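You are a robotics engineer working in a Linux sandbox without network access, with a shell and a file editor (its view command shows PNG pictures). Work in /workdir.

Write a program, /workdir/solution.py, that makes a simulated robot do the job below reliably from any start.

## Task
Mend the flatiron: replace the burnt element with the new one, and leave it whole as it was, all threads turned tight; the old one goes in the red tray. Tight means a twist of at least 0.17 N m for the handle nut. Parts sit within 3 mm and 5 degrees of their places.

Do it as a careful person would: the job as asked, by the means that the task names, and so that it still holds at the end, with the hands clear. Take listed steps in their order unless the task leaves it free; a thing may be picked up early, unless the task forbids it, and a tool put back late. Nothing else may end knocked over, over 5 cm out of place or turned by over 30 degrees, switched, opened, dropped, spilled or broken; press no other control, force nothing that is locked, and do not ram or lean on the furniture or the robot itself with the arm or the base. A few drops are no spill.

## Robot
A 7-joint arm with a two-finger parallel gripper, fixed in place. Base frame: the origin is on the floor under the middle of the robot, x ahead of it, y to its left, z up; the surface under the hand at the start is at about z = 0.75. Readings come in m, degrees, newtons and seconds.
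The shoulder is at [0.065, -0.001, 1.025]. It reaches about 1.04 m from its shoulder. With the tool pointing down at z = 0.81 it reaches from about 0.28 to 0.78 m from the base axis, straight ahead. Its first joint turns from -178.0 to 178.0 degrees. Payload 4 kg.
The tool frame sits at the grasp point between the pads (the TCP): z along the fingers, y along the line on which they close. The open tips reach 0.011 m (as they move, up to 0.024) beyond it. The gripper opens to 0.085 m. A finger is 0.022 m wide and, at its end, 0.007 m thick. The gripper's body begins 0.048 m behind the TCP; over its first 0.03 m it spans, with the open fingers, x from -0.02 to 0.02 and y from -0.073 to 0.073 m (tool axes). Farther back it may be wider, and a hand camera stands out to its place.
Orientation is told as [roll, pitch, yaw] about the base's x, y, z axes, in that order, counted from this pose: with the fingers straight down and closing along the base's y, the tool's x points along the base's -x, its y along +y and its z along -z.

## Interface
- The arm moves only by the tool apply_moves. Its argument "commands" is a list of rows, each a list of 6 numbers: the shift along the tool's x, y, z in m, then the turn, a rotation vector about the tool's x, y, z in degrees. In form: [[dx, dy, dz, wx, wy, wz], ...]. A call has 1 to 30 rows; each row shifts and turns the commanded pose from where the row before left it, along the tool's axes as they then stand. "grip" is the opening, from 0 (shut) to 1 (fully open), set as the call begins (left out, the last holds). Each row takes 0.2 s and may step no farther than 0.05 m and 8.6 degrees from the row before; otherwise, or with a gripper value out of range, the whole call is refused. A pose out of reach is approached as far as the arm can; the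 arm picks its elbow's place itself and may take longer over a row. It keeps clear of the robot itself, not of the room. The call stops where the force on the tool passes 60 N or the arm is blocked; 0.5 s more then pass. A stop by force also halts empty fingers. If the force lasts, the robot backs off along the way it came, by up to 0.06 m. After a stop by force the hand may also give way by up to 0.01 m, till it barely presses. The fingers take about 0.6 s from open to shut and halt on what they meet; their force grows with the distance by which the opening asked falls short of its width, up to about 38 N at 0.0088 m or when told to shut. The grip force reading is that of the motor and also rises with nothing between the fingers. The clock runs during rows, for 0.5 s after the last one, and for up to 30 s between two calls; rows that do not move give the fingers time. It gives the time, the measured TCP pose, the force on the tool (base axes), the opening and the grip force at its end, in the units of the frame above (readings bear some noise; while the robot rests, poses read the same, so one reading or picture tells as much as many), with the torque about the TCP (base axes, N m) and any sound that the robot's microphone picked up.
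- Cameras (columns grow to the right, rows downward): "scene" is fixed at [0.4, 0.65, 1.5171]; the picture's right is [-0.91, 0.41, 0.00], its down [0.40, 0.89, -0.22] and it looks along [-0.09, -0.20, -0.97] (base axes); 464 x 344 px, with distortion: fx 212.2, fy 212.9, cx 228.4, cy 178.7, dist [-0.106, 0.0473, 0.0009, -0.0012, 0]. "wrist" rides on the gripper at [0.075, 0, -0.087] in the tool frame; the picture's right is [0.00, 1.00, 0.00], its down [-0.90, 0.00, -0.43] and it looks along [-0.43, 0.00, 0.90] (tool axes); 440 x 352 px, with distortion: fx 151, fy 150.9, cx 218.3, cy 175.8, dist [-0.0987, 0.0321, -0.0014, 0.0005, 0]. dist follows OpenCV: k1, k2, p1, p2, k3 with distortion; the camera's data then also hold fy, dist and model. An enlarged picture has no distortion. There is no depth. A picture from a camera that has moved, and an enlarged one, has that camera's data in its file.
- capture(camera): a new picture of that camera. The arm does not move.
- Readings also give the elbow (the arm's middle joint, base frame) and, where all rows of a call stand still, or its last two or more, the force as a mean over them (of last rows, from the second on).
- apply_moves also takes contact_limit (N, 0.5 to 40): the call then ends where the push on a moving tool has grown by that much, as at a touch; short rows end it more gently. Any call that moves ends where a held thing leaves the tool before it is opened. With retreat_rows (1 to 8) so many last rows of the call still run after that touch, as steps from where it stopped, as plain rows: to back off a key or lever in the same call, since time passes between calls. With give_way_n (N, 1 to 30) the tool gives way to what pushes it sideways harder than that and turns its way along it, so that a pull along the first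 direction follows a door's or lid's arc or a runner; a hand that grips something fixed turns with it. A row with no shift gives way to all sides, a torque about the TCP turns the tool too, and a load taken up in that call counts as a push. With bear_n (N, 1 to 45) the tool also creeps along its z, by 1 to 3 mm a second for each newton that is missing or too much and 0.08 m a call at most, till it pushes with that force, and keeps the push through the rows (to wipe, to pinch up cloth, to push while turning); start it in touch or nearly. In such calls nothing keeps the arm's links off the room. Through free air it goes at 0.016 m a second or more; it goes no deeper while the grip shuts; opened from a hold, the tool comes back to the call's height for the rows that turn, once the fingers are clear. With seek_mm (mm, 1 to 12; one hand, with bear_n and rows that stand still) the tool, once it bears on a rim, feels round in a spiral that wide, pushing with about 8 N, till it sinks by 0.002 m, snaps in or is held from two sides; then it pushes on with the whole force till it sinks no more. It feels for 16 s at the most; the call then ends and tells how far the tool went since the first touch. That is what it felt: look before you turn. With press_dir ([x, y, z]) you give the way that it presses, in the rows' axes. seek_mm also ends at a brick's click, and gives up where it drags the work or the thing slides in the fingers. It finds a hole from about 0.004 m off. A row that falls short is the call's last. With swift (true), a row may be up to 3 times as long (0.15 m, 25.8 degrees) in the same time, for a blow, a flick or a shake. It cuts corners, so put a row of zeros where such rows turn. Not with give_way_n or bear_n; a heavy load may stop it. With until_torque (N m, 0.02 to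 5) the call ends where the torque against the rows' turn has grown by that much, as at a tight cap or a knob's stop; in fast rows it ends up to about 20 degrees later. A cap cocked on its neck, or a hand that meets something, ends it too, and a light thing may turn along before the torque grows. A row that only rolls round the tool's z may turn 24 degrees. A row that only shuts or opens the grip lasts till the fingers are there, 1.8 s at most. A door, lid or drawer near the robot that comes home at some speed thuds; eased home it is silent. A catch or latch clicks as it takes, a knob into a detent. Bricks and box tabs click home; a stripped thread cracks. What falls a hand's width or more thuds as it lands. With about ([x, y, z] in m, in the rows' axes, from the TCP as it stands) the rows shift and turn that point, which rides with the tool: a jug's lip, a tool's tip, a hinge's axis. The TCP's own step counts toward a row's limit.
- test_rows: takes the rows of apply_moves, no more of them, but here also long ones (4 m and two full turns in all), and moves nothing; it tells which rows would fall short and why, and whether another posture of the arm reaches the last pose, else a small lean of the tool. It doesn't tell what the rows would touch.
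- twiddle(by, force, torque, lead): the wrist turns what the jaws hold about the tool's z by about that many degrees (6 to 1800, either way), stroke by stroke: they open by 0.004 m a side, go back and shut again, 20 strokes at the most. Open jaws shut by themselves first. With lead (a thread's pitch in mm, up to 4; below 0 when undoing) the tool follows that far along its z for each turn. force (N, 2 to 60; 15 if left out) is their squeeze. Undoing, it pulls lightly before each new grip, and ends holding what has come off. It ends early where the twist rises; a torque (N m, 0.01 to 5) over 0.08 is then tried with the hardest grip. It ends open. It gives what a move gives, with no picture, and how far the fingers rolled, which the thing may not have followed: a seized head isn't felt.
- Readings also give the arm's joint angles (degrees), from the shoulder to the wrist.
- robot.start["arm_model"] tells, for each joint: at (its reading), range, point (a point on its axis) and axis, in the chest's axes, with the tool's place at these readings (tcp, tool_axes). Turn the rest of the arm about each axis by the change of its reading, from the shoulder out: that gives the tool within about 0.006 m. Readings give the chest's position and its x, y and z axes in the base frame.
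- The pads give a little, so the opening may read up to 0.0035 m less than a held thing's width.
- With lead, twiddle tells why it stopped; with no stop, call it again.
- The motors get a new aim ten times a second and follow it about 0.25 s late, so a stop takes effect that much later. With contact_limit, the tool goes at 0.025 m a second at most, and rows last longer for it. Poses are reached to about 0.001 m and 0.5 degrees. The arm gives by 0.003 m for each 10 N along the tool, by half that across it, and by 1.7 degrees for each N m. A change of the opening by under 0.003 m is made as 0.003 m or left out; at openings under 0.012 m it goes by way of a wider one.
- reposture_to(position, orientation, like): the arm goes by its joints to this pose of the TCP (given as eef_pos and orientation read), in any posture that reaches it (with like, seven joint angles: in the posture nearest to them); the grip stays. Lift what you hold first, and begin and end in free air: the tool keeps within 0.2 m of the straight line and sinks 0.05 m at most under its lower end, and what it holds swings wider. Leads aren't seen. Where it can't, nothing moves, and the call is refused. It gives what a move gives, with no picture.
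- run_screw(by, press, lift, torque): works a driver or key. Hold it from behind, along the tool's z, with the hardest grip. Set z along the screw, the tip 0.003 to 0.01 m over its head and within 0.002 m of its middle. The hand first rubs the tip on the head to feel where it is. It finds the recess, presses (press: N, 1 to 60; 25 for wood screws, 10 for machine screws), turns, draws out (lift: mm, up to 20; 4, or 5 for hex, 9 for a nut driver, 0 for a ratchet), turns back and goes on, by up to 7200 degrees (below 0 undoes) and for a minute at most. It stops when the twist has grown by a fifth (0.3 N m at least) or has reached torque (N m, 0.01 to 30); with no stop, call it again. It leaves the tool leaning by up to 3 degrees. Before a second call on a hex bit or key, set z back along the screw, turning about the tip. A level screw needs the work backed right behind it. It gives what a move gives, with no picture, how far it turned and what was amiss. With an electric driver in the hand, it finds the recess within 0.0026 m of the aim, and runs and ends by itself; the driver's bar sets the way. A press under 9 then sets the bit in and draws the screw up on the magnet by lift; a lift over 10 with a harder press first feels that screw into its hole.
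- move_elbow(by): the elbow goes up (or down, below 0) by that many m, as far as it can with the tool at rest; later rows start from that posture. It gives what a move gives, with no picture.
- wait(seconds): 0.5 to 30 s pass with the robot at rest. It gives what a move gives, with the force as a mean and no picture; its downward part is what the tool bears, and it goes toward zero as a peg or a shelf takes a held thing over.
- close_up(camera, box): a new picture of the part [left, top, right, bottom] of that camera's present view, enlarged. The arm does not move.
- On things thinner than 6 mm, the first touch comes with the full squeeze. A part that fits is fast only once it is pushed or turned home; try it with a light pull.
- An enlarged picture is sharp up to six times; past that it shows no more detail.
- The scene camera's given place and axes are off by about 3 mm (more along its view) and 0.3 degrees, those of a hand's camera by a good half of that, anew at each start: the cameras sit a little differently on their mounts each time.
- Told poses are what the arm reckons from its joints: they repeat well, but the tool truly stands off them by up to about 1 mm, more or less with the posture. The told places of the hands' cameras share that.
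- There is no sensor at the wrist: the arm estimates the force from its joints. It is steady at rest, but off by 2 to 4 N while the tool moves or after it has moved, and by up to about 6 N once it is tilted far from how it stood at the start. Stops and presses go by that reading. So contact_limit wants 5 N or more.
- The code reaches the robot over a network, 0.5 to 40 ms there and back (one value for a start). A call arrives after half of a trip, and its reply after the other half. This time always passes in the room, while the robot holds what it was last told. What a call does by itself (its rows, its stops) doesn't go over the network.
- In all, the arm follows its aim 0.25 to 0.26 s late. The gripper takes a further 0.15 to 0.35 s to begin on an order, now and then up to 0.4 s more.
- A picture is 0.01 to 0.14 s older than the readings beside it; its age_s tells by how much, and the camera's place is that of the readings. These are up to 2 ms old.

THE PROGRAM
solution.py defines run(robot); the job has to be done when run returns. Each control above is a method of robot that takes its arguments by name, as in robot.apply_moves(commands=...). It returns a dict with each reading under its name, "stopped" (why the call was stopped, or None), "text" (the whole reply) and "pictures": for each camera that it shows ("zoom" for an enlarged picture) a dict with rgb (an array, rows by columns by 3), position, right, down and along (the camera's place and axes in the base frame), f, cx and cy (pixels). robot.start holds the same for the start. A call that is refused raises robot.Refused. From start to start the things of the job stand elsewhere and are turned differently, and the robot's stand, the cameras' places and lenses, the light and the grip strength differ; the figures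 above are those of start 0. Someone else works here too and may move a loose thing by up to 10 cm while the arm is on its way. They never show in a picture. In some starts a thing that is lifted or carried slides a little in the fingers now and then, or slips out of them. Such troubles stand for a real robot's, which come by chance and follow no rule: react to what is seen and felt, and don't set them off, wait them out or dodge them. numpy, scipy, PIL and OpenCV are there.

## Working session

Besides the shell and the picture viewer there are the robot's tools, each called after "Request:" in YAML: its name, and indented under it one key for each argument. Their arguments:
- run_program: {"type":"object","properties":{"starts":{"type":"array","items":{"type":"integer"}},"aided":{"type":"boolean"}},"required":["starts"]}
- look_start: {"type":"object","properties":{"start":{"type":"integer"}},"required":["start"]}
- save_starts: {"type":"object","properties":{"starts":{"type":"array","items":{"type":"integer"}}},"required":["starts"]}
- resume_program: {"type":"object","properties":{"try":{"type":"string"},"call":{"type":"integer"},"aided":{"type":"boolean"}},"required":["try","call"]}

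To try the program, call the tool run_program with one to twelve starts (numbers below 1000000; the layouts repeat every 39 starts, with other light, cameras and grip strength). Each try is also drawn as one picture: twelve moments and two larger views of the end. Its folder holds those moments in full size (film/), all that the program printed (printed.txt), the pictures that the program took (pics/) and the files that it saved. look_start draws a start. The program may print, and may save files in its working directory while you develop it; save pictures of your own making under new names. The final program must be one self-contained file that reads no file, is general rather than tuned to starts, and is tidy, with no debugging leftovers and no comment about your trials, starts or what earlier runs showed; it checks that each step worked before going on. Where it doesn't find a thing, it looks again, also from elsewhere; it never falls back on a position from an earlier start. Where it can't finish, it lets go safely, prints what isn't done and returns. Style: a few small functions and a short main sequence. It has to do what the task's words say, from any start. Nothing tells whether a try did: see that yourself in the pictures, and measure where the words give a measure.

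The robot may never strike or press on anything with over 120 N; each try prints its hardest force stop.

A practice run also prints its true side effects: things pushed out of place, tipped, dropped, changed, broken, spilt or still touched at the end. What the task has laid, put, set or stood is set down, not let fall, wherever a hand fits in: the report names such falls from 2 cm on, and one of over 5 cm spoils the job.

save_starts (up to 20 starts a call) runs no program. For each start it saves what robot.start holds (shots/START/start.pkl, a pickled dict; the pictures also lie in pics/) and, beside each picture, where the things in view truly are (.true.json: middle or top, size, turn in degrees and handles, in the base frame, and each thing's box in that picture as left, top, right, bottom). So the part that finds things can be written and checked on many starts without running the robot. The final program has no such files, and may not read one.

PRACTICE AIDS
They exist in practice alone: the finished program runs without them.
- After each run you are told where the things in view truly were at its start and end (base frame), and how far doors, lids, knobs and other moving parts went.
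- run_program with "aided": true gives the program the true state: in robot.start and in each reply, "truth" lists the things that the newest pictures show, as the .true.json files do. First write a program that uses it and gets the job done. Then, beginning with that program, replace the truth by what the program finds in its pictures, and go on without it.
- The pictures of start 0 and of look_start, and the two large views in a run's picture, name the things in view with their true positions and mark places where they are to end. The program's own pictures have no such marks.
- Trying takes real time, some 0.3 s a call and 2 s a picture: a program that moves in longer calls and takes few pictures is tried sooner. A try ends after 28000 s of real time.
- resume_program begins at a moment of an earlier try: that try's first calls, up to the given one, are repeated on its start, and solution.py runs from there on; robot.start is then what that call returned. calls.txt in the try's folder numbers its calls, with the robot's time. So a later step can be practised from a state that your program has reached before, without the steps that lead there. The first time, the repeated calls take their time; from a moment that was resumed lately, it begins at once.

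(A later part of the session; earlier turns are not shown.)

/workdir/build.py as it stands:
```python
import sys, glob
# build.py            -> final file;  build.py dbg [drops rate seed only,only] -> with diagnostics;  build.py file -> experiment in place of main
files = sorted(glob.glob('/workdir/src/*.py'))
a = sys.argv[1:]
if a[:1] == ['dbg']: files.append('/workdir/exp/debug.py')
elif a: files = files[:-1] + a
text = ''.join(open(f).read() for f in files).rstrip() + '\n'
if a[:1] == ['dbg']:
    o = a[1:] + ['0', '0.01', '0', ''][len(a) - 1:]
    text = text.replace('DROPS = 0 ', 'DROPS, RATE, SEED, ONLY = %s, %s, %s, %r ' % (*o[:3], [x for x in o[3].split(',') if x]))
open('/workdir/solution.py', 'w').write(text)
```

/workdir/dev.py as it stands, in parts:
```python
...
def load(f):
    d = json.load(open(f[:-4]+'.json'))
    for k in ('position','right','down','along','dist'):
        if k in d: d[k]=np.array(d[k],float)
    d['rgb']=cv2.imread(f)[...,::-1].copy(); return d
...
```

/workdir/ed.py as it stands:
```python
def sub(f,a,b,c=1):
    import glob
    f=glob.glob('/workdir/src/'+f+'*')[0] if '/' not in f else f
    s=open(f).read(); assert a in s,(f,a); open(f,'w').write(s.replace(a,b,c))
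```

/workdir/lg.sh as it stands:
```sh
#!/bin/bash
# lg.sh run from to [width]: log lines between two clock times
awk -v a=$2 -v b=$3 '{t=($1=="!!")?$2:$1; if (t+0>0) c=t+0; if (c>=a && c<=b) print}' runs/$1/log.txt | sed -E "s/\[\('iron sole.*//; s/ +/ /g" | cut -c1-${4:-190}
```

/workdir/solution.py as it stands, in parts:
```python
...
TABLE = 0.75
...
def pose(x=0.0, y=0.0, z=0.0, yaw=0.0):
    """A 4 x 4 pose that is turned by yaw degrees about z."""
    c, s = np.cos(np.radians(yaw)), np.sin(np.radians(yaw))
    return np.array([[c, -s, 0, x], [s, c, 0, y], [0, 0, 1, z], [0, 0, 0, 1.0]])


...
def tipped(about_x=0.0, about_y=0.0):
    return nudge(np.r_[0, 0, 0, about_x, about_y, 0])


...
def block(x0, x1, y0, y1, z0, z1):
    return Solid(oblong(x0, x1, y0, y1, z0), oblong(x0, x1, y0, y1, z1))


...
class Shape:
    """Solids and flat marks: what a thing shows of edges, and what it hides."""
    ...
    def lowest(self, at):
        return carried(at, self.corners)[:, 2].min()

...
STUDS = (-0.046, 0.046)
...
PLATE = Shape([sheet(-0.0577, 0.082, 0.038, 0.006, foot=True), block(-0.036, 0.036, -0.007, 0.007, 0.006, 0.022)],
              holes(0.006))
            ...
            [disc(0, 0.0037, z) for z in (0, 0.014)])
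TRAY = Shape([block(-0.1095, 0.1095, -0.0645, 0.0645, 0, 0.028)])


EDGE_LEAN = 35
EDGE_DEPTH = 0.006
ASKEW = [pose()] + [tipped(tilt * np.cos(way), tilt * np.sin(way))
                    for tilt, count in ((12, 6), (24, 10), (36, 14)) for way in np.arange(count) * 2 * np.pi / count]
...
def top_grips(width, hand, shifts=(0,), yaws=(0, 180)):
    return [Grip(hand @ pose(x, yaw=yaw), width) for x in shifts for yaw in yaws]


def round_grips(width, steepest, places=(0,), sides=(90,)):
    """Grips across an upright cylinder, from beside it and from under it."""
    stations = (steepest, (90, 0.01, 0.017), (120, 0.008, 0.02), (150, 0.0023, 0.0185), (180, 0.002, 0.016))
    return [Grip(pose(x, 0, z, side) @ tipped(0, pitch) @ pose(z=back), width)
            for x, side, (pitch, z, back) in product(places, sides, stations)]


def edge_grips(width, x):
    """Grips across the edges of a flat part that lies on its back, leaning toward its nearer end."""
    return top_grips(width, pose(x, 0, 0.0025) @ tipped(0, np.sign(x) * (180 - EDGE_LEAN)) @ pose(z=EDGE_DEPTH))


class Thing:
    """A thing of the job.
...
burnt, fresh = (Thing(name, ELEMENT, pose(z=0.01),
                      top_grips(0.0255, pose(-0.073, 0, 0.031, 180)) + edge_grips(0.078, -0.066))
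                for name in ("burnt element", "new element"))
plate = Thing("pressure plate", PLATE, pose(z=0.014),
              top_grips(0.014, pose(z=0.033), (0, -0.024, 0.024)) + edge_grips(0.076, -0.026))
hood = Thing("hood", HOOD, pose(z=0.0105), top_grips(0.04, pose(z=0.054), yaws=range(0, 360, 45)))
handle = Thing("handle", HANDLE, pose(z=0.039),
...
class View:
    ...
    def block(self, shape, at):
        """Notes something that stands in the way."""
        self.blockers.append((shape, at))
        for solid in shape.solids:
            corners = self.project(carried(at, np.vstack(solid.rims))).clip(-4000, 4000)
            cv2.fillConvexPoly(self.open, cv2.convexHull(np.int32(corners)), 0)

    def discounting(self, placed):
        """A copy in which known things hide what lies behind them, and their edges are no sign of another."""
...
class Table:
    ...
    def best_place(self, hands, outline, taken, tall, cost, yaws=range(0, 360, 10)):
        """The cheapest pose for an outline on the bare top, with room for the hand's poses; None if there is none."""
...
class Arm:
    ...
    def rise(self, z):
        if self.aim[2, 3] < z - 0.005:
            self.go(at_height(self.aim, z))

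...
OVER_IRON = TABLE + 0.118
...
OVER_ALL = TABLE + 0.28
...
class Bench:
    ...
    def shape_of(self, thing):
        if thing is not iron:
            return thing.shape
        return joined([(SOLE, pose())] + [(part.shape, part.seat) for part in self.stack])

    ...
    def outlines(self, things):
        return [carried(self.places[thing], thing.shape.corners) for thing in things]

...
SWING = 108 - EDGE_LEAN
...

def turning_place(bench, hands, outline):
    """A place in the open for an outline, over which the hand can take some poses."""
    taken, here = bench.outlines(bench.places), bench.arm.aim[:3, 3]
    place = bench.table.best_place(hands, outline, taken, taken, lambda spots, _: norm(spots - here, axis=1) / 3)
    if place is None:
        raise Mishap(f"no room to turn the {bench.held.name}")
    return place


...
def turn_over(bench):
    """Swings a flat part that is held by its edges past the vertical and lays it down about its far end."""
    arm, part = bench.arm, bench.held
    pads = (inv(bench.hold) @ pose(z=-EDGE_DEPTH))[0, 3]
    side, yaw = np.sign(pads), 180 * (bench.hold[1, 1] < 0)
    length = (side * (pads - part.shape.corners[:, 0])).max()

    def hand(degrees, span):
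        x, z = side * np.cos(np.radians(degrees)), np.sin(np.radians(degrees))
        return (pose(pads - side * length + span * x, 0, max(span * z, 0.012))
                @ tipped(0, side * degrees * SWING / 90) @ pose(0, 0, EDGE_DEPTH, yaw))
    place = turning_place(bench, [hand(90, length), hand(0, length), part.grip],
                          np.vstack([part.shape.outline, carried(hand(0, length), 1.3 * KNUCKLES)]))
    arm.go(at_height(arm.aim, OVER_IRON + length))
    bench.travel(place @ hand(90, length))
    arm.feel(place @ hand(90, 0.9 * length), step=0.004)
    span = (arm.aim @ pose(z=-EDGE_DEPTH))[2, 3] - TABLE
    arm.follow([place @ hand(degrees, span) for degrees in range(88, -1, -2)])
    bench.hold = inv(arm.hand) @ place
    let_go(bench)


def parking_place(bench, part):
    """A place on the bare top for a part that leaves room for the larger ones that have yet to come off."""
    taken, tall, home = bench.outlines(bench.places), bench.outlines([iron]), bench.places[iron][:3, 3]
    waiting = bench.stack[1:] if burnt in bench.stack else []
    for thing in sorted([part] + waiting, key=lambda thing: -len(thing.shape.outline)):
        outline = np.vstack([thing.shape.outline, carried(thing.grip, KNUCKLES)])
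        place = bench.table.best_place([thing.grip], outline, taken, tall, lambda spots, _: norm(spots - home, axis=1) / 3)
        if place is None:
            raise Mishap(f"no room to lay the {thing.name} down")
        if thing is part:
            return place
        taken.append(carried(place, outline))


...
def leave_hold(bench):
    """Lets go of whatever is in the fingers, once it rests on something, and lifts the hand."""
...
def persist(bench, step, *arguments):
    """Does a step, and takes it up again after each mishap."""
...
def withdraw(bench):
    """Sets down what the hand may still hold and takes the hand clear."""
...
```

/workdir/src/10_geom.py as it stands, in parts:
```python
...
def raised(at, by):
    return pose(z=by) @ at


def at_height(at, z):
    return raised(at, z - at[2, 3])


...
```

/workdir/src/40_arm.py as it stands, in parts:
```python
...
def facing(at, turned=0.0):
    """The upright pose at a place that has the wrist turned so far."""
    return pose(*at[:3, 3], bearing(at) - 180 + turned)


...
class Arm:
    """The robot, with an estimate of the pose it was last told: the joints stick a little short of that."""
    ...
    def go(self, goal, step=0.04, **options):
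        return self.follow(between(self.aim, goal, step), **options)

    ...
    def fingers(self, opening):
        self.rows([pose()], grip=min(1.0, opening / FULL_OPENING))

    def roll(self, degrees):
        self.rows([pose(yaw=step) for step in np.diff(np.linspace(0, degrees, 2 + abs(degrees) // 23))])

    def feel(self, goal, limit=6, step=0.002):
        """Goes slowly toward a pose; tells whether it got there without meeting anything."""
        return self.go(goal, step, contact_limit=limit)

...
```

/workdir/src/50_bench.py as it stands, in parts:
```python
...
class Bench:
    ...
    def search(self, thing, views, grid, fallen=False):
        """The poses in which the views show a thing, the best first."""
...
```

```bash
cd /workdir && for s in 33 3 14 10; do echo "== $s"; bash lg.sh 037_start$s 400 2900 100 | grep -E "DROPPED|examined|TURN_|MISHAP" | grep -v harness | head -24; done
```

```text
== 33
 416.6 #226 DROPPED handle (0.3197 0.4865 0.7781 y-100.1 t37.9)
 429.3 #237 examined handle True (0.3116 0.4882 0.7500 y-99.9 t0.0)
 458.3 #242 MISHAP the arm stopped in row 5: the held thing left the tool
 466.3 #250 examined handle True (0.3134 0.4839 0.7500 y-100.2 t0.0)
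 536.4 #276 DROPPED pressure plate (0.3879 0.6186 0.9916 y-40.1 t118.0)
 575.0 #293 examined pressure plate True (0.2901 0.5486 0.7731 y-143.7 t153.2)
 602.5 #298 MISHAP the fingers met something by the pressure plate
 609.9 #305 examined pressure plate True (0.2901 0.5488 0.7726 y-143.7 t153.4)
 643.2 #310 MISHAP the fingers met something by the pressure plate
 653.4 #317 examined pressure plate True (0.2901 0.5487 0.7731 y-143.7 t153.1)
 682.7 #322 MISHAP the fingers met something by the pressure plate
 691.6 #329 examined pressure plate True (0.2902 0.5489 0.7730 y-143.7 t153.3)
 724.4 #334 MISHAP the fingers met something by the pressure plate
 734.9 #341 examined pressure plate True (0.2902 0.5488 0.7725 y-143.7 t153.4)
 764.2 #346 MISHAP the fingers met something by the pressure plate
== 3
 451.4 #226 DROPPED handle (0.3495 0.3143 0.7789 y9.8 t38.2)
 467.7 #237 examined handle True (0.3467 0.3199 0.7500 y10.6 t0.0)
 541.0 #263 DROPPED pressure plate (0.3816 0.5983 0.9920 y179.9 t118.0)
 557.4 #274 examined pressure plate False (0.3818 0.5988 0.9922 y179.5 t118.0)
 616.1 #286 examined pressure plate True (0.5751 0.4996 0.7730 y-34.9 t153.1)
 643.9 #291 MISHAP the fingers met something by the pressure plate
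 653.9 #298 examined pressure plate True (0.5751 0.4997 0.7732 y-34.8 t153.0)
 682.6 #303 MISHAP the fingers met something by the pressure plate
 690.5 #310 examined pressure plate True (0.5753 0.4997 0.7730 y-34.9 t152.8)
 721.3 #315 MISHAP the fingers met something by the pressure plate
 731.2 #322 examined pressure plate True (0.5751 0.4999 0.7731 y-34.9 t152.7)
 760.0 #327 MISHAP the fingers met something by the pressure plate
 767.7 #334 examined pressure plate True (0.5750 0.4998 0.7734 y-34.9 t152.8)
 803.1 #339 MISHAP the fingers missed the pressure plate
== 14
 458.7 #239 DROPPED handle (0.6397 0.4720 0.7783 y-152.5 t38.0)
 473.1 #250 examined handle True (0.6435 0.4704 0.7500 y-153.7 t0.0)
 507.1 #255 TURN_UP handle real 843
 583.3 #290 DROPPED pressure plate (0.3834 0.3261 0.9558 y99.9 t118.2)
 622.5 #307 examined pressure plate True (0.3492 0.4133 0.7571 y-62.8 t11.8)
 696.4 #333 DROPPED handle (0.6402 0.4708 0.7775 y-152.4 t37.9)
 709.8 #344 examined handle True (0.6438 0.4662 0.7500 y-153.0 t0.0)
 744.9 #349 TURN_UP handle real 1214
 822.7 #384 DROPPED pressure plate (0.3830 0.3257 0.9569 y100.1 t117.9)
 867.6 #401 examined pressure plate True (0.3510 0.4175 0.7574 y-73.9 t11.9)
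== 10
 472.0 #239 DROPPED handle (0.6308 0.4680 0.7775 y-142.6 t35.5)
 485.0 #250 examined handle True (0.6265 0.4723 0.7500 y-140.5 t0.0)
 515.2 #255 TURN_UP handle real 847
 576.0 #286 MISHAP the arm stopped in row 5: the held thing left the tool
 586.0 #294 examined pressure plate True (0.2045 0.6003 0.7500 y129.1 t0.0)
 649.5 #319 DROPPED handle (0.6307 0.4680 0.7778 y-142.4 t35.4)
 662.5 #330 examined handle True (0.6300 0.4779 0.7621 y-138.2 t90.0)
 698.1 #336 TURN_UP handle real 1126
 775.0 #369 MISHAP the arm stopped in row 5: the held thing left the tool
 785.9 #377 examined pressure plate True (0.2034 0.5962 0.7500 y129.9 t0.0)
```

```bash
cd /workdir && python3 - <<'E'
import glob,re,collections
out=[]
for f in sorted(glob.glob('runs/*/log.txt')):
    L=open(f).read().splitlines()
    for i,l in enumerate(L):
        if 'MISHAP' in l and 'left the tool' in l and not any('DROPPED' in x for x in L[max(0,i-2):i]):
            rest=L[i:i+25]
            held=next((re.search(r'LEAVE_HOLD (.*) real',x)[1] for x in rest if 'LEAVE_HOLD' in x),'?')
            res=next((re.sub(r'^ *[\d.]+ #\d+ +','',x)[:70] for x in rest if ' examined' in x or 'seated' in x and 'True' in x or ' grip ' in x),'?')
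            out.append((held,f[5:-8],res))
for o in sorted(out): print(*o,sep=' | ')
E
grep -l "search iron [345] " runs/*/log.txt | wc -l;  grep -c "search iron" runs/02[59]*/log.txt | awk -F: '$2>2'
```

```text
burnt element | 025_start14 | seated burnt element True
burnt element | 029_start60 | seated burnt element True
front nut | 023_start39 | examined front nut True (0.1785 0.4231 0.7500 y-88.4 t0.0)
front nut | 029_start28 | examined front nut True (0.3634 0.4566 0.7500 y1.1 t0.0)
front nut | 029_start30 | examined front nut True (0.2994 0.3835 0.7500 y178.5 t0.0)
front nut | 029_start30 | examined front nut True (0.2995 0.3811 0.7500 y177.8 t0.0)
front nut | 029_start30 | examined front nut True (0.3017 0.3836 0.7500 y-133.9 t0.0)
handle | 022_start39 | seated handle True
handle | 025_start10 | examined handle True (0.5017 0.2911 0.7500 y152.2 t0.0)
handle | 025_start25 | seated handle True
handle | 029_start28 | examined handle True (0.3518 0.4904 0.7623 y-142.4 t90.0)
handle | 030_start28 | examined handle True (0.5505 0.5271 0.7500 y89.9 t0.0)
handle | 030_start33 | ?
handle | 031_start33 | examined handle True (0.2631 0.4921 0.7640 y-143.1 t90.0)
handle | 037_start33 | examined handle True (0.3134 0.4839 0.7500 y-100.2 t0.0)
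hood | 022_start39 | ?
hood | 026_start28 | ?
hood | 026_start28 | examined hood True (0.4628 0.5355 0.7939 y-122.3 t177.6)
hood | 026_start28 | examined hood True (0.4963 0.5942 0.7934 y-124.3 t177.5)
hood | 026_start28 | examined hood True (0.5529 0.7022 0.7888 y-124.2 t175.0)
hood | 026_start28 | examined hood True (0.5529 0.7022 0.7888 y-124.2 t175.0)
hood | 029_start38 | seated hood True
hood | 037_start14 | seated hood True
new element | 028_start31 | examined new element True (0.2771 0.5625 0.7500 y1.1 t0.0)
new element | 028_start34 | examined new element True (0.2083 0.4619 0.7500 y-173.9 t0.0)
new element | 028_start37 | examined new element False (0.5971 0.2969 0.9708 y64.2 t9.5)
new element | 029_start60 | examined new element True (0.1704 0.4224 0.7500 y126.2 t0.0)
pressure plate | 023_start60 | examined pressure plate True (0.4399 0.2910 0.7656 y-164.2 t0.1)
pressure plate | 037_start10 | examined pressure plate True (0.2034 0.5962 0.7500 y129.9 t0.0)
pressure plate | 037_start10 | examined pressure plate True (0.2045 0.6003 0.7500 y129.1 t0.0)
rear nut | 022_start39 | ?
rear nut | 029_start38 | examined rear nut True (0.1755 0.4018 0.7500 y-117.7 t0.0)
64
```

```bash
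cd /workdir && python3 - <<'E'
from ed import sub
sub('20','''def edge_grips(width, x):
    """Grips across the edges of a flat part that lies on its back, leaning toward its nearer end."""
    return top_grips(width, pose(x, 0, 0.0025) @ tipped(0, np.sign(x) * (180 - EDGE_LEAN)) @ pose(z=EDGE_DEPTH))


''','')
sub('20','''EDGE_LEAN = 35
EDGE_DEPTH = 0.006
''','''EDGE_X, EDGE_LEAN, EDGE_DEPTH = -0.066, 35, 0.006
BY_THE_EDGES = pose(EDGE_X, 0, 0.0025) @ tipped(0, EDGE_LEAN - 180) @ pose(z=EDGE_DEPTH)
''')
sub('20','edge_grips(0.078, -0.066)','top_grips(0.078, BY_THE_EDGES)')
sub('20','''plate = Thing("pressure plate", PLATE, pose(z=0.014),
              top_grips(0.014, pose(z=0.033), (0, -0.024, 0.024)) + edge_grips(0.076, -0.026))
''','''plate = Thing("pressure plate", PLATE, pose(z=0.014), top_grips(0.014, pose(z=0.033), (0, -0.024, 0.024)))
''')
sub('20','''TRAY = Shape([block(-0.1095, 0.1095, -0.0645, 0.0645, 0, 0.028)])


''','''TRAY = Shape([block(-0.1095, 0.1095, -0.0645, 0.0645, 0, 0.028)])

''')
sub('60','''    """Swings a flat part that is held by its edges past the vertical and lays it down about its far end."""
    arm, part = bench.arm, bench.held
    pads = (inv(bench.hold) @ pose(z=-EDGE_DEPTH))[0, 3]
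    side, yaw = np.sign(pads), 180 * (bench.hold[1, 1] < 0)
    length = (side * (pads - part.shape.corners[:, 0])).max()

    def hand(degrees, span):
        x, z = side * np.cos(np.radians(degrees)), np.sin(np.radians(degrees))
        return (pose(pads - side * length + span * x, 0, max(span * z, 0.012))
                @ tipped(0, side * degrees * SWING / 90) @ pose(0, 0, EDGE_DEPTH, yaw))
''','''    """Swings an element that lay on its back past the vertical and lays it down about its nose."""
    arm, part = bench.arm, bench.held
    nose, yaw = part.shape.corners[:, 0].max(), 180 * (bench.hold[1, 1] < 0)
    length = nose - EDGE_X

    def hand(degrees, span):
        return (pose(nose - span * np.cos(np.radians(degrees)), 0, max(span * np.sin(np.radians(degrees)), 0.012))
                @ tipped(0, -degrees * SWING / 90) @ pose(0, 0, EDGE_DEPTH, yaw))
''')
E
python3 build.py && python3 - <<'E'
import ast,collections,re
src=open('solution.py').read(); t=ast.parse(src)
used=collections.Counter()
for n in ast.walk(t):
    if isinstance(n,ast.Name) and isinstance(n.ctx,ast.Load): used[n.id]+=1
    if isinstance(n,ast.Attribute) and isinstance(n.ctx,ast.Load): used[n.attr]+=1
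for n in ast.walk(t):
    names=[]
    if isinstance(n,(ast.FunctionDef,ast.ClassDef)): names=[n.name]
    if isinstance(n,(ast.Import,ast.ImportFrom)): names=[a.asname or a.name for a in n.names]
    if isinstance(n,ast.Name) and isinstance(n.ctx,ast.Store): names=[n.id]
    if isinstance(n,ast.Attribute) and isinstance(n.ctx,ast.Store): names=[n.attr]
    for x in names:
        if not used[x] and not x.startswith('_'): print('unused',x,n.lineno)
for f in ast.walk(t):
    if isinstance(f,ast.FunctionDef):
        loads={n.id for n in ast.walk(f) if isinstance(n,ast.Name) and isinstance(n.ctx,ast.Load)}
        for x in {n.id for n in ast.walk(f) if isinstance(n,ast.Name) and isinstance(n.ctx,ast.Store)}|{a.arg for a in f.args.args}:
            if x not in loads and x not in('_','self'): print('local unused',f.name,x)
        if f.end_lineno-f.lineno>26: print('long',f.name,f.end_lineno-f.lineno)
print(len(src.splitlines()), max(map(len,src.splitlines())), [i+1 for i,l in enumerate(src.splitlines()) if len(l)>120])
E
```

```text
unused run 1398
long fit 29
long pick_up 34
1410 126 [243, 847, 903, 1244]
```

```bash
cd /workdir && python3 - <<'E'
from ed import sub
sub('90','''    for step in ([park] if bench.held not in (None, iron) else []) + [leave_hold]:
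        try:
            step(bench)
        except Mishap as mishap:
            print(mishap)
    bench.arm.rise(OVER_ALL)
''','''    leave_hold(bench)
    bench.arm.rise(OVER_ALL)
''')
sub('90','''    withdraw(bench)
''','''    with suppress(Mishap, robot.Refused):
        persist(bench, withdraw)
''')
sub('00','from copy import copy\n','from contextlib import suppress\nfrom copy import copy\n')
E
python3 build.py; awk 'length>120{print NR": "$0}' solution.py; tail -22 solution.py; cat runs/029_start18/printed.txt | head
```

```text
244:                top_grips(0.024, pose(z=0.0585), (0, -0.03, 0.03)) + round_grips(0.0235, (68, 0.008, 0.021), STUDS, (90, -90)),
848:         return hand[2, 3] + (TABLE + 0.003 if self.held is iron else OVER_IRON) - self.held.shape.lowest(hand @ self.hold)
904:         views = [view.discounting([(self.shape_of(other), at) for other, at in self.places.items() if other is not thing])
1245:         place = bench.table.best_place([thing.grip], outline, taken, tall, lambda spots, _: norm(spots - home, axis=1) / 3)


def withdraw(bench):
    """Sets down what the hand may still hold and takes the hand clear."""
    leave_hold(bench)
    bench.arm.rise(OVER_ALL)


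def run(robot):
    bench, steps = Bench(robot), [("the whole job",)]
    try:
        persist(bench, survey)
        persist(bench, calibrate)
        steps = plan(bench)
        while steps:
            persist(bench, *steps[0][1:])
            steps.pop(0)
        print("The iron is mended.")
    except (Mishap, robot.Refused) as reason:
        print(f"Stopped: {reason}. Not done: {'; '.join(step[0] for step in steps)}.")
    with suppress(Mishap, robot.Refused):
        persist(bench, withdraw)
the rear nut is tight at about 0.33 N m
the front nut is tight at about 0.34 N m
The iron is mended.
```

```bash
cd /workdir && python3 - <<'E'
from ed import sub
sub('20','''top_grips(0.024, pose(z=0.0585), (0, -0.03, 0.03)) + round_grips(0.0235, (68, 0.008, 0.021), STUDS, (90, -90)),
''','''top_grips(0.024, pose(z=0.0585), (0, -0.03, 0.03))
               + round_grips(0.0235, (68, 0.008, 0.021), STUDS, (90, -90)),
''')
sub('50','''        return hand[2, 3] + (TABLE + 0.003 if self.held is iron else OVER_IRON) - self.held.shape.lowest(hand @ self.hold)
''','''        underside = TABLE + 0.003 if self.held is iron else OVER_IRON
        return hand[2, 3] + underside - self.held.shape.lowest(hand @ self.hold)
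''')
sub('50','''        views = [view.discounting([(self.shape_of(other), at) for other, at in self.places.items() if other is not thing])
                 for view in views]
''','''        known = [(self.shape_of(other), at) for other, at in self.places.items() if other is not thing]
        views = [view.discounting(known) for view in views]
''')
sub('60','''        place = bench.table.best_place([thing.grip], outline, taken, tall, lambda spots, _: norm(spots - home, axis=1) / 3)
''','''        place = bench.table.best_place([thing.grip], outline, taken, tall, nearness(home))
''')
sub('60','''    taken, tall, home = bench.outlines(bench.places), bench.outlines([iron]), bench.places[iron][:3, 3]
''','''    taken, tall, home = bench.outlines(bench.places), bench.outlines([iron]), bench.places[iron]
''')
sub('60','''    taken, here = bench.outlines(bench.places), bench.arm.aim[:3, 3]
    place = bench.table.best_place(hands, outline, taken, taken, lambda spots, _: norm(spots - here, axis=1) / 3)
''','''    taken = bench.outlines(bench.places)
    place = bench.table.best_place(hands, outline, taken, taken, nearness(bench.arm.aim))
''')
sub('60','''def turning_place(''','''def nearness(at):
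    """A cost of places that prefers those near a pose."""
    return lambda spots, _: norm(spots - at[:3, 3], axis=1) / 3


def turning_place(''')
E
python3 build.py; awk 'length>120{print NR": "$0}' solution.py; python3 -c "import solution"; grep -n "#" solution.py | cut -c1-120; md5sum solution.py; cp solution.py final_v1.py
```

```text
22:# ---------------------------------------------------------------- geometry
174:# ---------------------------------------------------------------- the things
175:# A part's frame lies on its underside midway between the studs, x toward the nose.
278:# ---------------------------------------------------------------- seeing
575:# ---------------------------------------------------------------- the arm
576:# The hand's pose is told upright: z points up the fingers and x away from the camera.
760:# ---------------------------------------------------------------- knowing where things are
1031:# ---------------------------------------------------------------- the nuts
1106:# ---------------------------------------------------------------- picking and placing
1373:# ---------------------------------------------------------------- the job
a55ea284112343a23b01255466416d34  solution.py
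```

Request:
run_program:
  starts: [117,133,137,138,141,149,153,162,175,184,192,205]

```text
start 117: the program ran to its end; ended at 923 s after 563 calls; force stops 0; side effects: none; picture: runs/038_start117/film.png
truly, at the start (base frame, m): iron soleplate middle [0.354, 0.307, 0.799], turned -142.0 degrees; iron hood middle [0.354, 0.308, 0.782], turned -142.0 degrees; iron handle middle [0.363, 0.314, 0.814], turned -142.0 degrees; new element middle [0.246, 0.514, 0.76], turned 3.0 degrees; handle nut middle [0.399, 0.342, 0.846], turned -142.0 degrees; handle nut middle [0.326, 0.286, 0.846], turned -142.0 degrees; red tray top [0.553, 0.266, 0.754], turned 134.0 degrees; red tray middle [0.553, 0.266, 0.764], turned -46.0 degrees; upturned basket middle [0.406, 0.752, 0.786], turned 150.0 degrees
truly, at the end (base frame, m): iron soleplate middle [0.353, 0.306, 0.799], turned -143.0 degrees; iron hood middle [0.353, 0.307, 0.781], turned -143.0 degrees; iron handle middle [0.361, 0.313, 0.814], turned -143.0 degrees; handle nut middle [0.398, 0.34, 0.846], turned -168.0 degrees; handle nut middle [0.325, 0.285, 0.846], turned -165.0 degrees; burnt element middle [0.549, 0.263, 0.764], turned 44.0 degrees; red tray top [0.553, 0.266, 0.754], turned 134.0 degrees; red tray middle [0.553, 0.266, 0.764], turned -46.0 degrees
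the rear nut is tight at about 0.32 N m
the front nut is tight at about 0.47 N m
The iron is mended.

start 133: the program ran to its end; ended at 1031 s after 576 calls; force stops 0; side effects: none; picture: runs/038_start133/film.png
truly, at the start (base frame, m): iron soleplate middle [0.51, 0.432, 0.799], turned -141.0 degrees; iron hood middle [0.51, 0.432, 0.782], turned -141.0 degrees; iron handle middle [0.518, 0.438, 0.814], turned -141.0 degrees; new element middle [0.282, 0.572, 0.76], turned -43.0 degrees; handle nut middle [0.554, 0.467, 0.846], turned -141.0 degrees; handle nut middle [0.483, 0.41, 0.846], turned -141.0 degrees; red tray top [0.636, 0.321, 0.754], turned 126.0 degrees; red tray middle [0.636, 0.321, 0.764], turned -54.0 degrees
truly, at the end (base frame, m): iron soleplate middle [0.51, 0.429, 0.799], turned -141.0 degrees; iron hood middle [0.511, 0.431, 0.781], turned -141.0 degrees; iron handle middle [0.518, 0.437, 0.814], turned -141.0 degrees; handle nut middle [0.555, 0.465, 0.846], turned -147.0 degrees; handle nut middle [0.483, 0.407, 0.846], turned -143.0 degrees; burnt element middle [0.632, 0.319, 0.764], turned 36.0 degrees; red tray top [0.636, 0.321, 0.754], turned 126.0 degrees; red tray middle [0.636, 0.321, 0.764], turned -54.0 degrees
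the rear nut is tight at about 0.40 N m
the front nut is tight at about 0.47 N m
The iron is mended.

start 137: the program ran to its end; ended at 921 s after 545 calls; force stops 0; side effects: none; picture: runs/038_start137/film.png
truly, at the start (base frame, m): iron soleplate middle [0.516, 0.267, 0.799], turned -121.0 degrees; iron hood middle [0.516, 0.267, 0.782], turned -121.0 degrees; iron handle middle [0.521, 0.276, 0.814], turned -121.0 degrees; new element middle [0.345, 0.345, 0.76], turned 3.0 degrees; handle nut middle [0.545, 0.316, 0.846], turned -121.0 degrees; handle nut middle [0.498, 0.237, 0.846], turned -121.0 degrees; red tray top [0.716, 0.183, 0.754], turned 113.0 degrees
truly, at the end (base frame, m): iron soleplate middle [0.515, 0.267, 0.799], turned -122.0 degrees; iron hood middle [0.515, 0.268, 0.781], turned -122.0 degrees; iron handle middle [0.52, 0.276, 0.814], turned -122.0 degrees; handle nut middle [0.545, 0.315, 0.846], turned -113.0 degrees; handle nut middle [0.496, 0.237, 0.846], turned -134.0 degrees; burnt element middle [0.709, 0.182, 0.764], turned 23.0 degrees; red tray top [0.716, 0.183, 0.754], turned 113.0 degrees; red tray middle [0.716, 0.183, 0.764], turned -67.0 degrees; upturned basket middle [0.547, 0.61, 0.786], turned 150.0 degrees
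the rear nut is tight at about 0.24 N m
the front nut is tight at about 0.43 N m
The iron is mended.

start 138: the program ran to its end; ended at 963 s after 569 calls; force stops 0; side effects: none; picture: runs/038_start138/film.png
truly, at the start (base frame, m): iron soleplate middle [0.467, 0.237, 0.799], turned -164.0 degrees; iron hood middle [0.468, 0.237, 0.782], turned -164.0 degrees; iron handle middle [0.478, 0.24, 0.814], turned -164.0 degrees; new element middle [0.165, 0.43, 0.76], turned 126.0 degrees; handle nut middle [0.522, 0.253, 0.846], turned -164.0 degrees; handle nut middle [0.434, 0.227, 0.846], turned -164.0 degrees; red tray top [0.707, 0.145, 0.754], turned 136.0 degrees
truly, at the end (base frame, m): iron soleplate middle [0.468, 0.236, 0.799], turned -165.0 degrees; iron hood middle [0.468, 0.236, 0.781], turned -165.0 degrees; iron handle middle [0.478, 0.239, 0.814], turned -165.0 degrees; handle nut middle [0.523, 0.251, 0.846], turned 177.0 degrees; handle nut middle [0.434, 0.226, 0.846], turned -179.0 degrees; burnt element middle [0.703, 0.141, 0.764], turned 46.0 degrees; red tray top [0.707, 0.145, 0.754], turned 136.0 degrees; red tray middle [0.707, 0.145, 0.764], turned -44.0 degrees; leaflet middle [0.266, 0.576, 0.874], turned -45.0 degrees
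the rear nut is tight at about 0.48 N m
the front nut is tight at about 0.41 N m
The iron is mended.

start 141: the program ran to its end; ended at 942 s after 562 calls; force stops 0; side effects: none; picture: runs/038_start141/film.png
truly, at the start (base frame, m): iron soleplate middle [0.53, 0.304, 0.799], turned -133.0 degrees; iron hood middle [0.53, 0.304, 0.782], turned -133.0 degrees; iron handle middle [0.537, 0.312, 0.814], turned -133.0 degrees; new element middle [0.394, 0.395, 0.76], turned 8.0 degrees; handle nut middle [0.569, 0.345, 0.846], turned -133.0 degrees; handle nut middle [0.506, 0.278, 0.846], turned -133.0 degrees; red tray top [0.662, 0.155, 0.754], turned 129.0 degrees; red tray middle [0.662, 0.155, 0.764], turned -51.0 degrees
truly, at the end (base frame, m): iron soleplate middle [0.528, 0.303, 0.799], turned -134.0 degrees; iron hood middle [0.527, 0.303, 0.781], turned -134.0 degrees; iron handle middle [0.535, 0.31, 0.814], turned -134.0 degrees; handle nut middle [0.568, 0.343, 0.846], turned -144.0 degrees; handle nut middle [0.503, 0.278, 0.846], turned -146.0 degrees; burnt element middle [0.658, 0.154, 0.764], turned 39.0 degrees; red tray top [0.662, 0.155, 0.754], turned 129.0 degrees; red tray middle [0.662, 0.155, 0.764], turned -51.0 degrees
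the rear nut is tight at about 0.40 N m
the front nut is tight at about 0.36 N m
The iron is mended.

start 149: the program ran to its end; ended at 941 s after 562 calls; force stops 0; side effects: none; picture: runs/038_start149/film.png
truly, at the start (base frame, m): iron soleplate middle [0.332, 0.306, 0.799], turned -80.0 degrees; iron hood middle [0.331, 0.306, 0.782], turned -80.0 degrees; iron handle middle [0.33, 0.317, 0.814], turned -80.0 degrees; new element middle [0.127, 0.5, 0.76], turned -46.0 degrees; handle nut middle [0.322, 0.362, 0.846], turned -80.0 degrees; handle nut middle [0.337, 0.271, 0.846], turned -80.0 degrees; red tray top [0.544, 0.194, 0.754], turned 142.0 degrees; red tray middle [0.544, 0.194, 0.764], turned -38.0 degrees
truly, at the end (base frame, m): iron soleplate middle [0.331, 0.305, 0.799], turned -82.0 degrees; iron hood middle [0.33, 0.306, 0.781], turned -82.0 degrees; iron handle middle [0.328, 0.316, 0.814], turned -82.0 degrees; handle nut middle [0.323, 0.361, 0.846], turned -102.0 degrees; handle nut middle [0.336, 0.27, 0.846], turned -99.0 degrees; burnt element middle [0.539, 0.191, 0.764], turned 52.0 degrees; red tray top [0.544, 0.194, 0.754], turned 142.0 degrees; red tray middle [0.544, 0.194, 0.764], turned -38.0 degrees
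the rear nut is tight at about 0.45 N m
the front nut is tight at about 0.39 N m
The iron is mended.

start 153: the program ran to its end; ended at 994 s after 564 calls; force stops 0; side effects: none; picture: runs/038_start153/film.png
truly, at the start (base frame, m): iron soleplate middle [0.595, 0.304, 0.799], turned -126.0 degrees; iron hood middle [0.596, 0.304, 0.782], turned -126.0 degrees; iron handle middle [0.602, 0.312, 0.814], turned -126.0 degrees; new element middle [0.449, 0.409, 0.76], turned 179.0 degrees; handle nut middle [0.629, 0.35, 0.846], turned -126.0 degrees; handle nut middle [0.575, 0.275, 0.846], turned -126.0 degrees; red tray top [0.823, 0.246, 0.754], turned 130.0 degrees
truly, at the end (base frame, m): iron soleplate middle [0.597, 0.304, 0.799], turned -128.0 degrees; iron hood middle [0.597, 0.305, 0.781], turned -128.0 degrees; iron handle middle [0.603, 0.313, 0.814], turned -128.0 degrees; handle nut middle [0.632, 0.349, 0.846], turned -148.0 degrees; handle nut middle [0.576, 0.276, 0.846], turned -141.0 degrees; burnt element middle [0.817, 0.244, 0.764], turned 40.0 degrees; red tray top [0.823, 0.246, 0.754], turned 130.0 degrees; red tray middle [0.823, 0.246, 0.764], turned -50.0 degrees
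the rear nut is tight at about 0.38 N m
the front nut is tight at about 0.27 N m
The iron is mended.

start 162: the program ran to its end; ended at 1127 s after 622 calls; force stops 0; side effects: none; picture: runs/038_start162/film.png
truly, at the start (base frame, m): iron soleplate middle [0.478, 0.406, 0.799], turned -121.0 degrees; iron hood middle [0.479, 0.406, 0.782], turned -121.0 degrees; iron handle middle [0.484, 0.415, 0.814], turned -121.0 degrees; new element middle [0.331, 0.544, 0.76], turned 62.0 degrees; handle nut middle [0.508, 0.454, 0.846], turned -121.0 degrees; handle nut middle [0.46, 0.376, 0.846], turned -121.0 degrees; red tray top [0.69, 0.301, 0.754], turned 131.0 degrees; red tray middle [0.69, 0.301, 0.764], turned -49.0 degrees
truly, at the end (base frame, m): iron soleplate middle [0.478, 0.406, 0.799], turned -122.0 degrees; iron hood middle [0.478, 0.407, 0.781], turned -122.0 degrees; iron handle middle [0.483, 0.415, 0.814], turned -122.0 degrees; handle nut middle [0.508, 0.454, 0.846], turned -70.0 degrees; handle nut middle [0.459, 0.376, 0.846], turned -132.0 degrees; burnt element middle [0.684, 0.298, 0.764], turned 41.0 degrees; red tray top [0.69, 0.301, 0.754], turned 131.0 degrees; red tray middle [0.69, 0.301, 0.764], turned -49.0 degrees
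the arm stopped in row 6: the held thing left the tool
the arm stopped in row 4: the held thing left the tool
the rear nut is tight at about 0.34 N m
the front nut is tight at about 0.24 N m
The iron is mended.

start 175: the program ran to its end; ended at 1046 s after 592 calls; force stops 0; side effects: none; picture: runs/038_start175/film.png
truly, at the start (base frame, m): iron soleplate middle [0.574, 0.419, 0.799], turned -128.0 degrees; iron hood middle [0.574, 0.419, 0.782], turned -128.0 degrees; iron handle middle [0.581, 0.427, 0.814], turned -128.0 degrees; new element middle [0.46, 0.533, 0.76], turned 15.0 degrees; handle nut middle [0.609, 0.464, 0.846], turned -128.0 degrees; handle nut middle [0.553, 0.391, 0.846], turned -128.0 degrees; red tray top [0.743, 0.321, 0.754], turned 114.0 degrees; leaflet middle [0.288, 0.724, 0.874], turned -54.0 degrees
truly, at the end (base frame, m): iron soleplate middle [0.573, 0.414, 0.799], turned -128.0 degrees; iron hood middle [0.573, 0.415, 0.781], turned -128.0 degrees; iron handle middle [0.579, 0.423, 0.814], turned -128.0 degrees; handle nut middle [0.608, 0.459, 0.846], turned -143.0 degrees; handle nut middle [0.551, 0.386, 0.846], turned -139.0 degrees; burnt element middle [0.736, 0.319, 0.764], turned 25.0 degrees; red tray top [0.743, 0.321, 0.754], turned 114.0 degrees; red tray middle [0.743, 0.321, 0.764], turned -66.0 degrees
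the rear nut is tight at about 0.54 N m
the front nut is tight at about 0.29 N m
The iron is mended.

start 184: the program ran to its end; ended at 1036 s after 605 calls; force stops 0; side effects: none; picture: runs/038_start184/film.png
truly, at the start (base frame, m): iron soleplate middle [0.563, 0.433, 0.799], turned -138.0 degrees; iron hood middle [0.564, 0.434, 0.782], turned -138.0 degrees; iron handle middle [0.571, 0.441, 0.814], turned -138.0 degrees; new element middle [0.216, 0.597, 0.76], turned 123.0 degrees; handle nut middle [0.605, 0.472, 0.846], turned -138.0 degrees; handle nut middle [0.537, 0.41, 0.846], turned -138.0 degrees; red tray top [0.729, 0.336, 0.754], turned 134.0 degrees
truly, at the end (base frame, m): iron soleplate middle [0.562, 0.429, 0.799], turned -138.0 degrees; iron hood middle [0.562, 0.431, 0.781], turned -138.0 degrees; iron handle middle [0.57, 0.437, 0.814], turned -138.0 degrees; handle nut middle [0.604, 0.468, 0.846], turned -169.0 degrees; handle nut middle [0.536, 0.406, 0.846], turned -139.0 degrees; burnt element middle [0.724, 0.333, 0.764], turned 44.0 degrees; red tray top [0.729, 0.336, 0.754], turned 134.0 degrees; red tray middle [0.729, 0.336, 0.764], turned -46.0 degrees
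the fingers missed the rear nut
the rear nut is tight at about 0.36 N m
the front nut is tight at about 0.32 N m
The iron is mended.

start 192: the program ran to its end; ended at 963 s after 552 calls; force stops 0; side effects: none; picture: runs/038_start192/film.png
truly, at the start (base frame, m): iron soleplate middle [0.595, 0.304, 0.799], turned -126.0 degrees; iron hood middle [0.596, 0.304, 0.782], turned -126.0 degrees; iron handle middle [0.602, 0.312, 0.814], turned -126.0 degrees; new element middle [0.449, 0.409, 0.76], turned 179.0 degrees; handle nut middle [0.629, 0.35, 0.846], turned -126.0 degrees; handle nut middle [0.575, 0.275, 0.846], turned -126.0 degrees; red tray top [0.823, 0.246, 0.754], turned 130.0 degrees
truly, at the end (base frame, m): iron soleplate middle [0.595, 0.303, 0.799], turned -126.0 degrees; iron hood middle [0.595, 0.304, 0.781], turned -127.0 degrees; iron handle middle [0.601, 0.312, 0.814], turned -127.0 degrees; handle nut middle [0.629, 0.349, 0.846], turned -149.0 degrees; handle nut middle [0.574, 0.275, 0.846], turned -137.0 degrees; burnt element middle [0.816, 0.243, 0.764], turned 40.0 degrees; red tray top [0.823, 0.246, 0.754], turned 130.0 degrees; red tray middle [0.823, 0.246, 0.764], turned -50.0 degrees
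the rear nut is tight at about 0.52 N m
the front nut is tight at about 0.52 N m
The iron is mended.

start 205: the program ran to its end; ended at 1004 s after 586 calls; force stops 0; side effects: none; picture: runs/038_start205/film.png
truly, at the start (base frame, m): iron soleplate middle [0.474, 0.509, 0.799], turned -102.0 degrees; iron hood middle [0.474, 0.509, 0.782], turned -102.0 degrees; iron handle middle [0.476, 0.52, 0.814], turned -102.0 degrees; new element middle [0.343, 0.657, 0.76], turned 15.0 degrees; handle nut middle [0.485, 0.565, 0.846], turned -102.0 degrees; handle nut middle [0.466, 0.475, 0.846], turned -102.0 degrees; red tray top [0.655, 0.34, 0.754], turned 136.0 degrees
truly, at the end (base frame, m): iron soleplate middle [0.472, 0.511, 0.799], turned -102.0 degrees; iron hood middle [0.472, 0.511, 0.781], turned -102.0 degrees; iron handle middle [0.474, 0.521, 0.814], turned -102.0 degrees; handle nut middle [0.484, 0.567, 0.846], turned -124.0 degrees; handle nut middle [0.465, 0.476, 0.846], turned -110.0 degrees; burnt element middle [0.651, 0.335, 0.764], turned 46.0 degrees; red tray top [0.655, 0.34, 0.754], turned 136.0 degrees; red tray middle [0.655, 0.34, 0.764], turned -44.0 degrees
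the rear nut is tight at about 0.40 N m
the front nut is tight at about 0.47 N m
The iron is mended.
```

View /workdir/runs/038_start162/film.png

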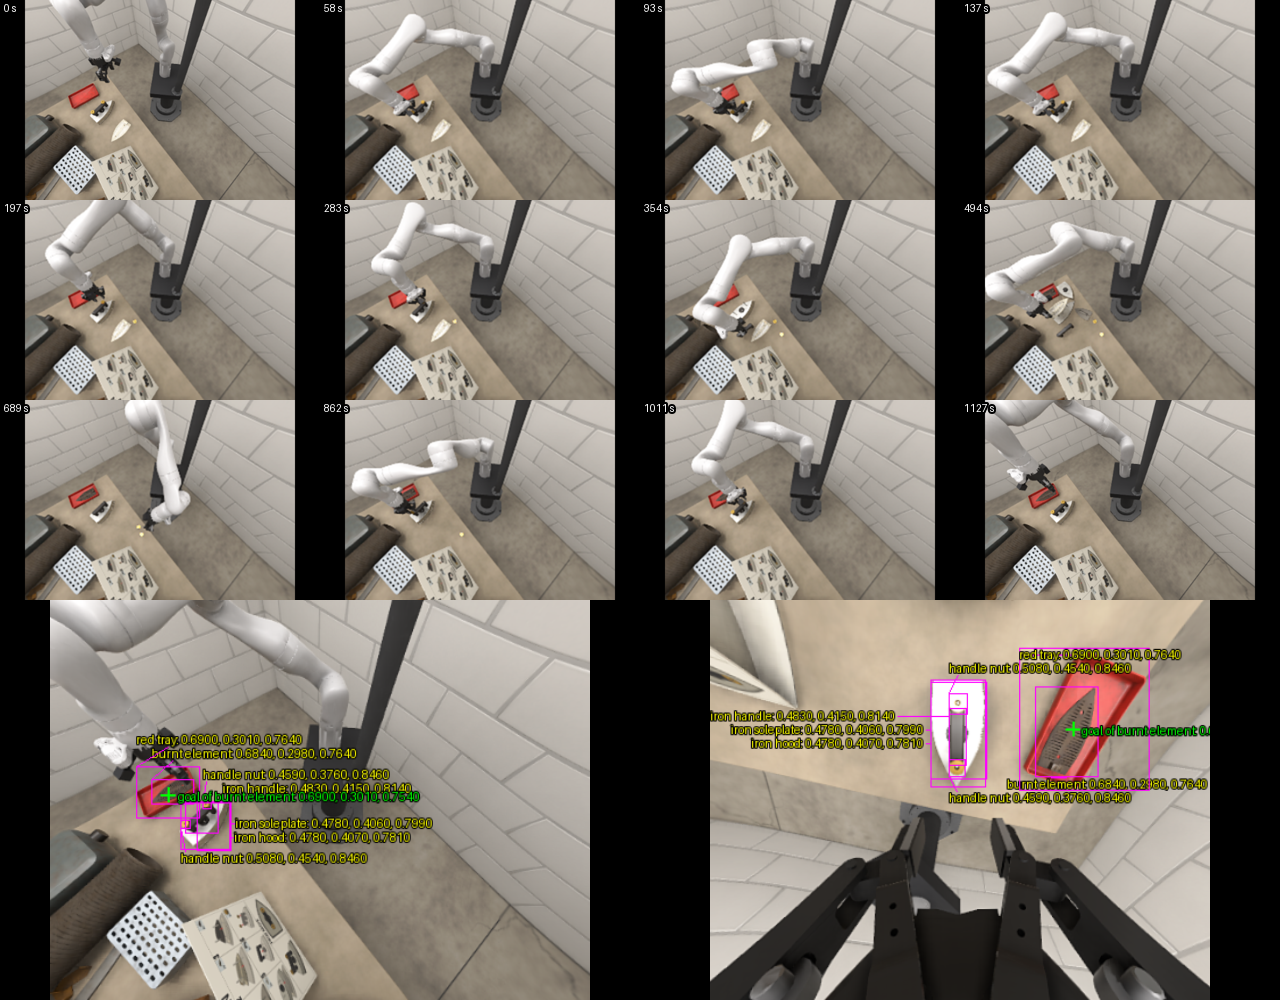

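```bash
cd /workdir && ls runs/038_start137; tail -3 runs/038_start137/calls.txt; tail -2 runs/038_start162/calls.txt; python3 - <<'E'
import pickle,glob,numpy as np
for f in sorted(glob.glob('runs/*/e4.pkl'))[-2:]:
    D=pickle.load(open(f,'rb'))
    for k,rows in D.items():
        print(f,k,' '.join('%s%d:%d'%(r[0][0],(r[1]-r[2]+180)%360-180,round(r[5][2]*100)) for r in rows)[:900])
E
```

```text
calls.txt
film
film.png
pics
printed.txt
solution.py
543 919.2 s apply_moves
544 919.2 s close_up
545 920.7 s apply_moves
621 1126.0 s close_up
622 1127.4 s apply_moves
runs/021_start60/e4.pkl rear nut o0:6 s0:-4 u6:-2 u12:0 u17:-3 u24:11 u30:13 u36:9 u42:10 u47:-1 u54:-9 u59:-2 u-161:3 b39:-4 b39:-1 b39:-8 s39:-7 s33:-8 s27:-2 s21:13 s15:10 s9:15 s3:4 s-3:3 s-9:8 s-15:4 s-21:4 s-27:2 s-33:4 s-38:17 s-45:21 s-50:20 s-56:18 s-62:25 s-68:23 s-74:16 s-80:16 s-86:15 s-92:32 s-97:49 s-102:50 s-107:42 s-113:38 s-116:35 s-116:26 s-116:14 s-116:2 s-117:16 s-117:23 s-117:21 b-117:-6 b-117:9 s-117:10 s-118:37 s-118:57 s-118:43 s-118:28 s-118:12 s-119:33 s-119:60 s-119:47 s-119:31 s-120:10 s-120:12 s-120:37 s-120:4 s-120:10 s-121:11 s-121:7 s-121:39 s-121:41 s-121:19 s-121:15 s-121:16 s-122:38 s-122:20 s-122:25 s-122:15 s-122:13 s-123:28 s-123:30 s-123:25 s-123:20 s-123:11 s-123:29 s-124:43 b-124:0
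runs/021_start60/e4.pkl front nut o0:-3 s0:-3 u6:-9 u12:-3 u18:0 u24:-4 u30:-3 u36:1 u42:2 u47:7 u54:-1 u59:-2 u-161:-1 b38:2 b38:-1 b38:-4 s38:-4 s32:-8 s26:-5 s20:-5 s14:-3 s8:8 s2:16 s-4:10 s-9:2 s-15:2 s-21:10 s-26:12 s-32:19 s-38:18 s-44:17 s-50:21 s-55:15 s-61:5 s-67:13 s-72:29 s-78:18 s-82:29 s-88:7 s-93:32 s-98:43 s-104:41 s-110:41 s-114:43 s-114:20 s-114:19 s-114:4 s-114:15 s-115:36 s-115:16 b-115:-16 b-115:3 s-115:-9 s-115:14 s-115:62 s-116:43 s-116:21 s-116:21 s-116:17 s-116:33 s-117:30 s-117:21 s-117:11 s-117:8 s-117:45 s-117:40 s-118:21 s-118:5 s-118:13 s-118:15 s-118:46 s-119:32 s-119:20 s-119:12 s-119:35 s-119:34 s-119:27 s-119:13 s-119:-4 s-119:23 s-119:24 s-120:36 s-120:24 s-120:16 s-120:29 s-120:45 b-120:3
runs/021_start63/e4.pkl rear nut o0:27 s0:29 u6:21 u12:24 u18:26 u24:18 u30:13 u36:13 u42:12 u48:18 u54:17 u60:17 u-161:2 b38:24 b38:13 b38:10 s38:11 s33:19 s27:15 s21:25 s15:23 s9:21 s4:24 s-2:20 s-8:12 s-14:16 s-20:23 s-26:34 s-32:28 s-37:25 s-43:27 s-49:40 s-54:40 s-60:37 s-65:33 s-71:31 s-76:45 s-81:56 s-87:44 s-93:40 s-98:45 s-102:42 s-103:28 s-103:24 s-103:21 s-103:28 s-103:41 s-104:42 s-105:41 s-105:25 b-105:13 b-105:25 s-105:24 s-106:52 s-107:44 s-107:31 s-107:13 s-107:40 s-109:57 s-109:49 s-109:35 s-109:27 s-109:25 s-110:55 s-110:35 s-110:33 s-110:24 s-110:27 s-111:49 s-111:47 s-112:32 s-112:34 s-112:23 s-112:51 s-112:46 s-113:51 s-113:36 s-113:26 s-113:37 s-113:40 s-114:36 s-114:27 s-114:24 s-114:29 s-114:41 s-115:30 b-115:9
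runs/021_start63/e4.pkl front nut o0:24 s0:22 u5:15 u12:8 u17:6 u24:10 u30:19 u35:20 u41:18 u47:6 u53:1 u59:3 u-162:11 b38:15 b38:13 b38:9 s38:9 s32:16 s26:26 s20:14 s14:23 s8:9 s3:22 s-3:21 s-9:21 s-15:26 s-20:21 s-26:32 s-32:35 s-37:39 s-43:29 s-47:20 s-53:28 s-59:25 s-65:22 s-70:25 s-76:32 s-82:34 s-87:40 s-92:40 s-97:48 s-103:51 s-103:36 s-103:33 s-104:24 s-104:22 s-104:25 s-106:37 s-106:29 s-106:23 b-106:10 b-106:5 s-106:14 s-107:33 s-107:34 s-107:25 s-107:19 s-107:37 s-108:50 s-108:41 s-108:30 s-108:17 s-108:29 s-109:48 s-109:42 s-109:43 s-109:27 s-109:40 s-110:57 s-110:46 s-110:35 s-110:21 s-110:19 s-110:32 s-111:27 s-111:22 s-111:27 s-111:11 s-111:48 s-112:29 s-112:29 s-112:21 s-112:17 s-112:46 s-112:52 s-113:29 b-113:5
```

```bash
cd /workdir && cat > exp/e7.py <<'E'
def run(robot):
    pics = robot.capture(camera='wrist')['pictures']
    robot.start = dict(robot.apply_moves(commands=[[0]*6]), pictures=pics)
    arm = Arm(robot)
    def things(name): return [t for t in arm.reading['truth'] if t['name'] == name]
    for c in [t['centre'] for t in things('handle nut')]:
        goal = facing(pose(c[0], c[1], TABLE + 0.089 + 0.03), -60)
        def yaw(): return min(things('handle nut'), key=lambda t: norm(np.subtract(t['centre'][:2], c[:2])))['yaw']
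        arm.go(at_height(goal, 0.95), grip=0.47); arm.go(raised(goal, 0.025)); arm.feel(goal, 8, 0.005)
        robot.capture(camera='wrist'); y0 = yaw(); arm.fingers(0); arm.roll(210); data = []
        for k in range(56):
            arm.roll(-4); data.append(((yaw() - y0 + 100) % 360 - 100, arm.torque))
        a, m = np.array(data).T
        free, ramp = a > 135, (a < 95) & (a > a.min() + 2)
        line = np.polyfit(a[ramp], m[ramp], 1)
        print('nut', c, 'free-running %.2f' % m[free].mean(), 'slope %.4f' % line[0], 'at the end angle %.2f' % (line[1] - m[free].mean()), 'stalls at', a.min())
        arm.fingers(0.04); arm.go(at_height(arm.aim, 0.95))
E
python3 build.py exp/e7.py; python3 - <<'E'
import re,glob
for run in sorted(glob.glob('runs/029_*')):
    L=[l for l in open(run+'/moves.txt') if 'apply_moves' in l]
    N={int(l.split()[1][1:]):l for l in L}
    ends=[int(l.split()[1][1:]) for l in open(run+'/log.txt') if 'final stroke' in l and 'None' not in l]
    out=[]
    for e in ends:
        Y=[eval(N[k].split(' N')[-1]) for k in range(e-4,e+1)]
        out.append(max(abs((a[0]-b[0]+180)%360-180) for a,b in zip(Y[0],Y[-1])))
    print(run[9:],out,end='; ')
E
```

```text
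start18 [1.0, 2.0]; start26 [2.0, 0.0]; start27 [1.0, 2.0]; start28 []; start29 [1.0, 1.0]; start30 [1.0, 1.0]; start31 [2.0, 2.0]; start33 [2.0, 1.0]; start34 [1.0, 0.0]; start37 [1.0, 0.0]; start38 [1.0, 1.0]; start60 [1.0, 1.0]; 
```

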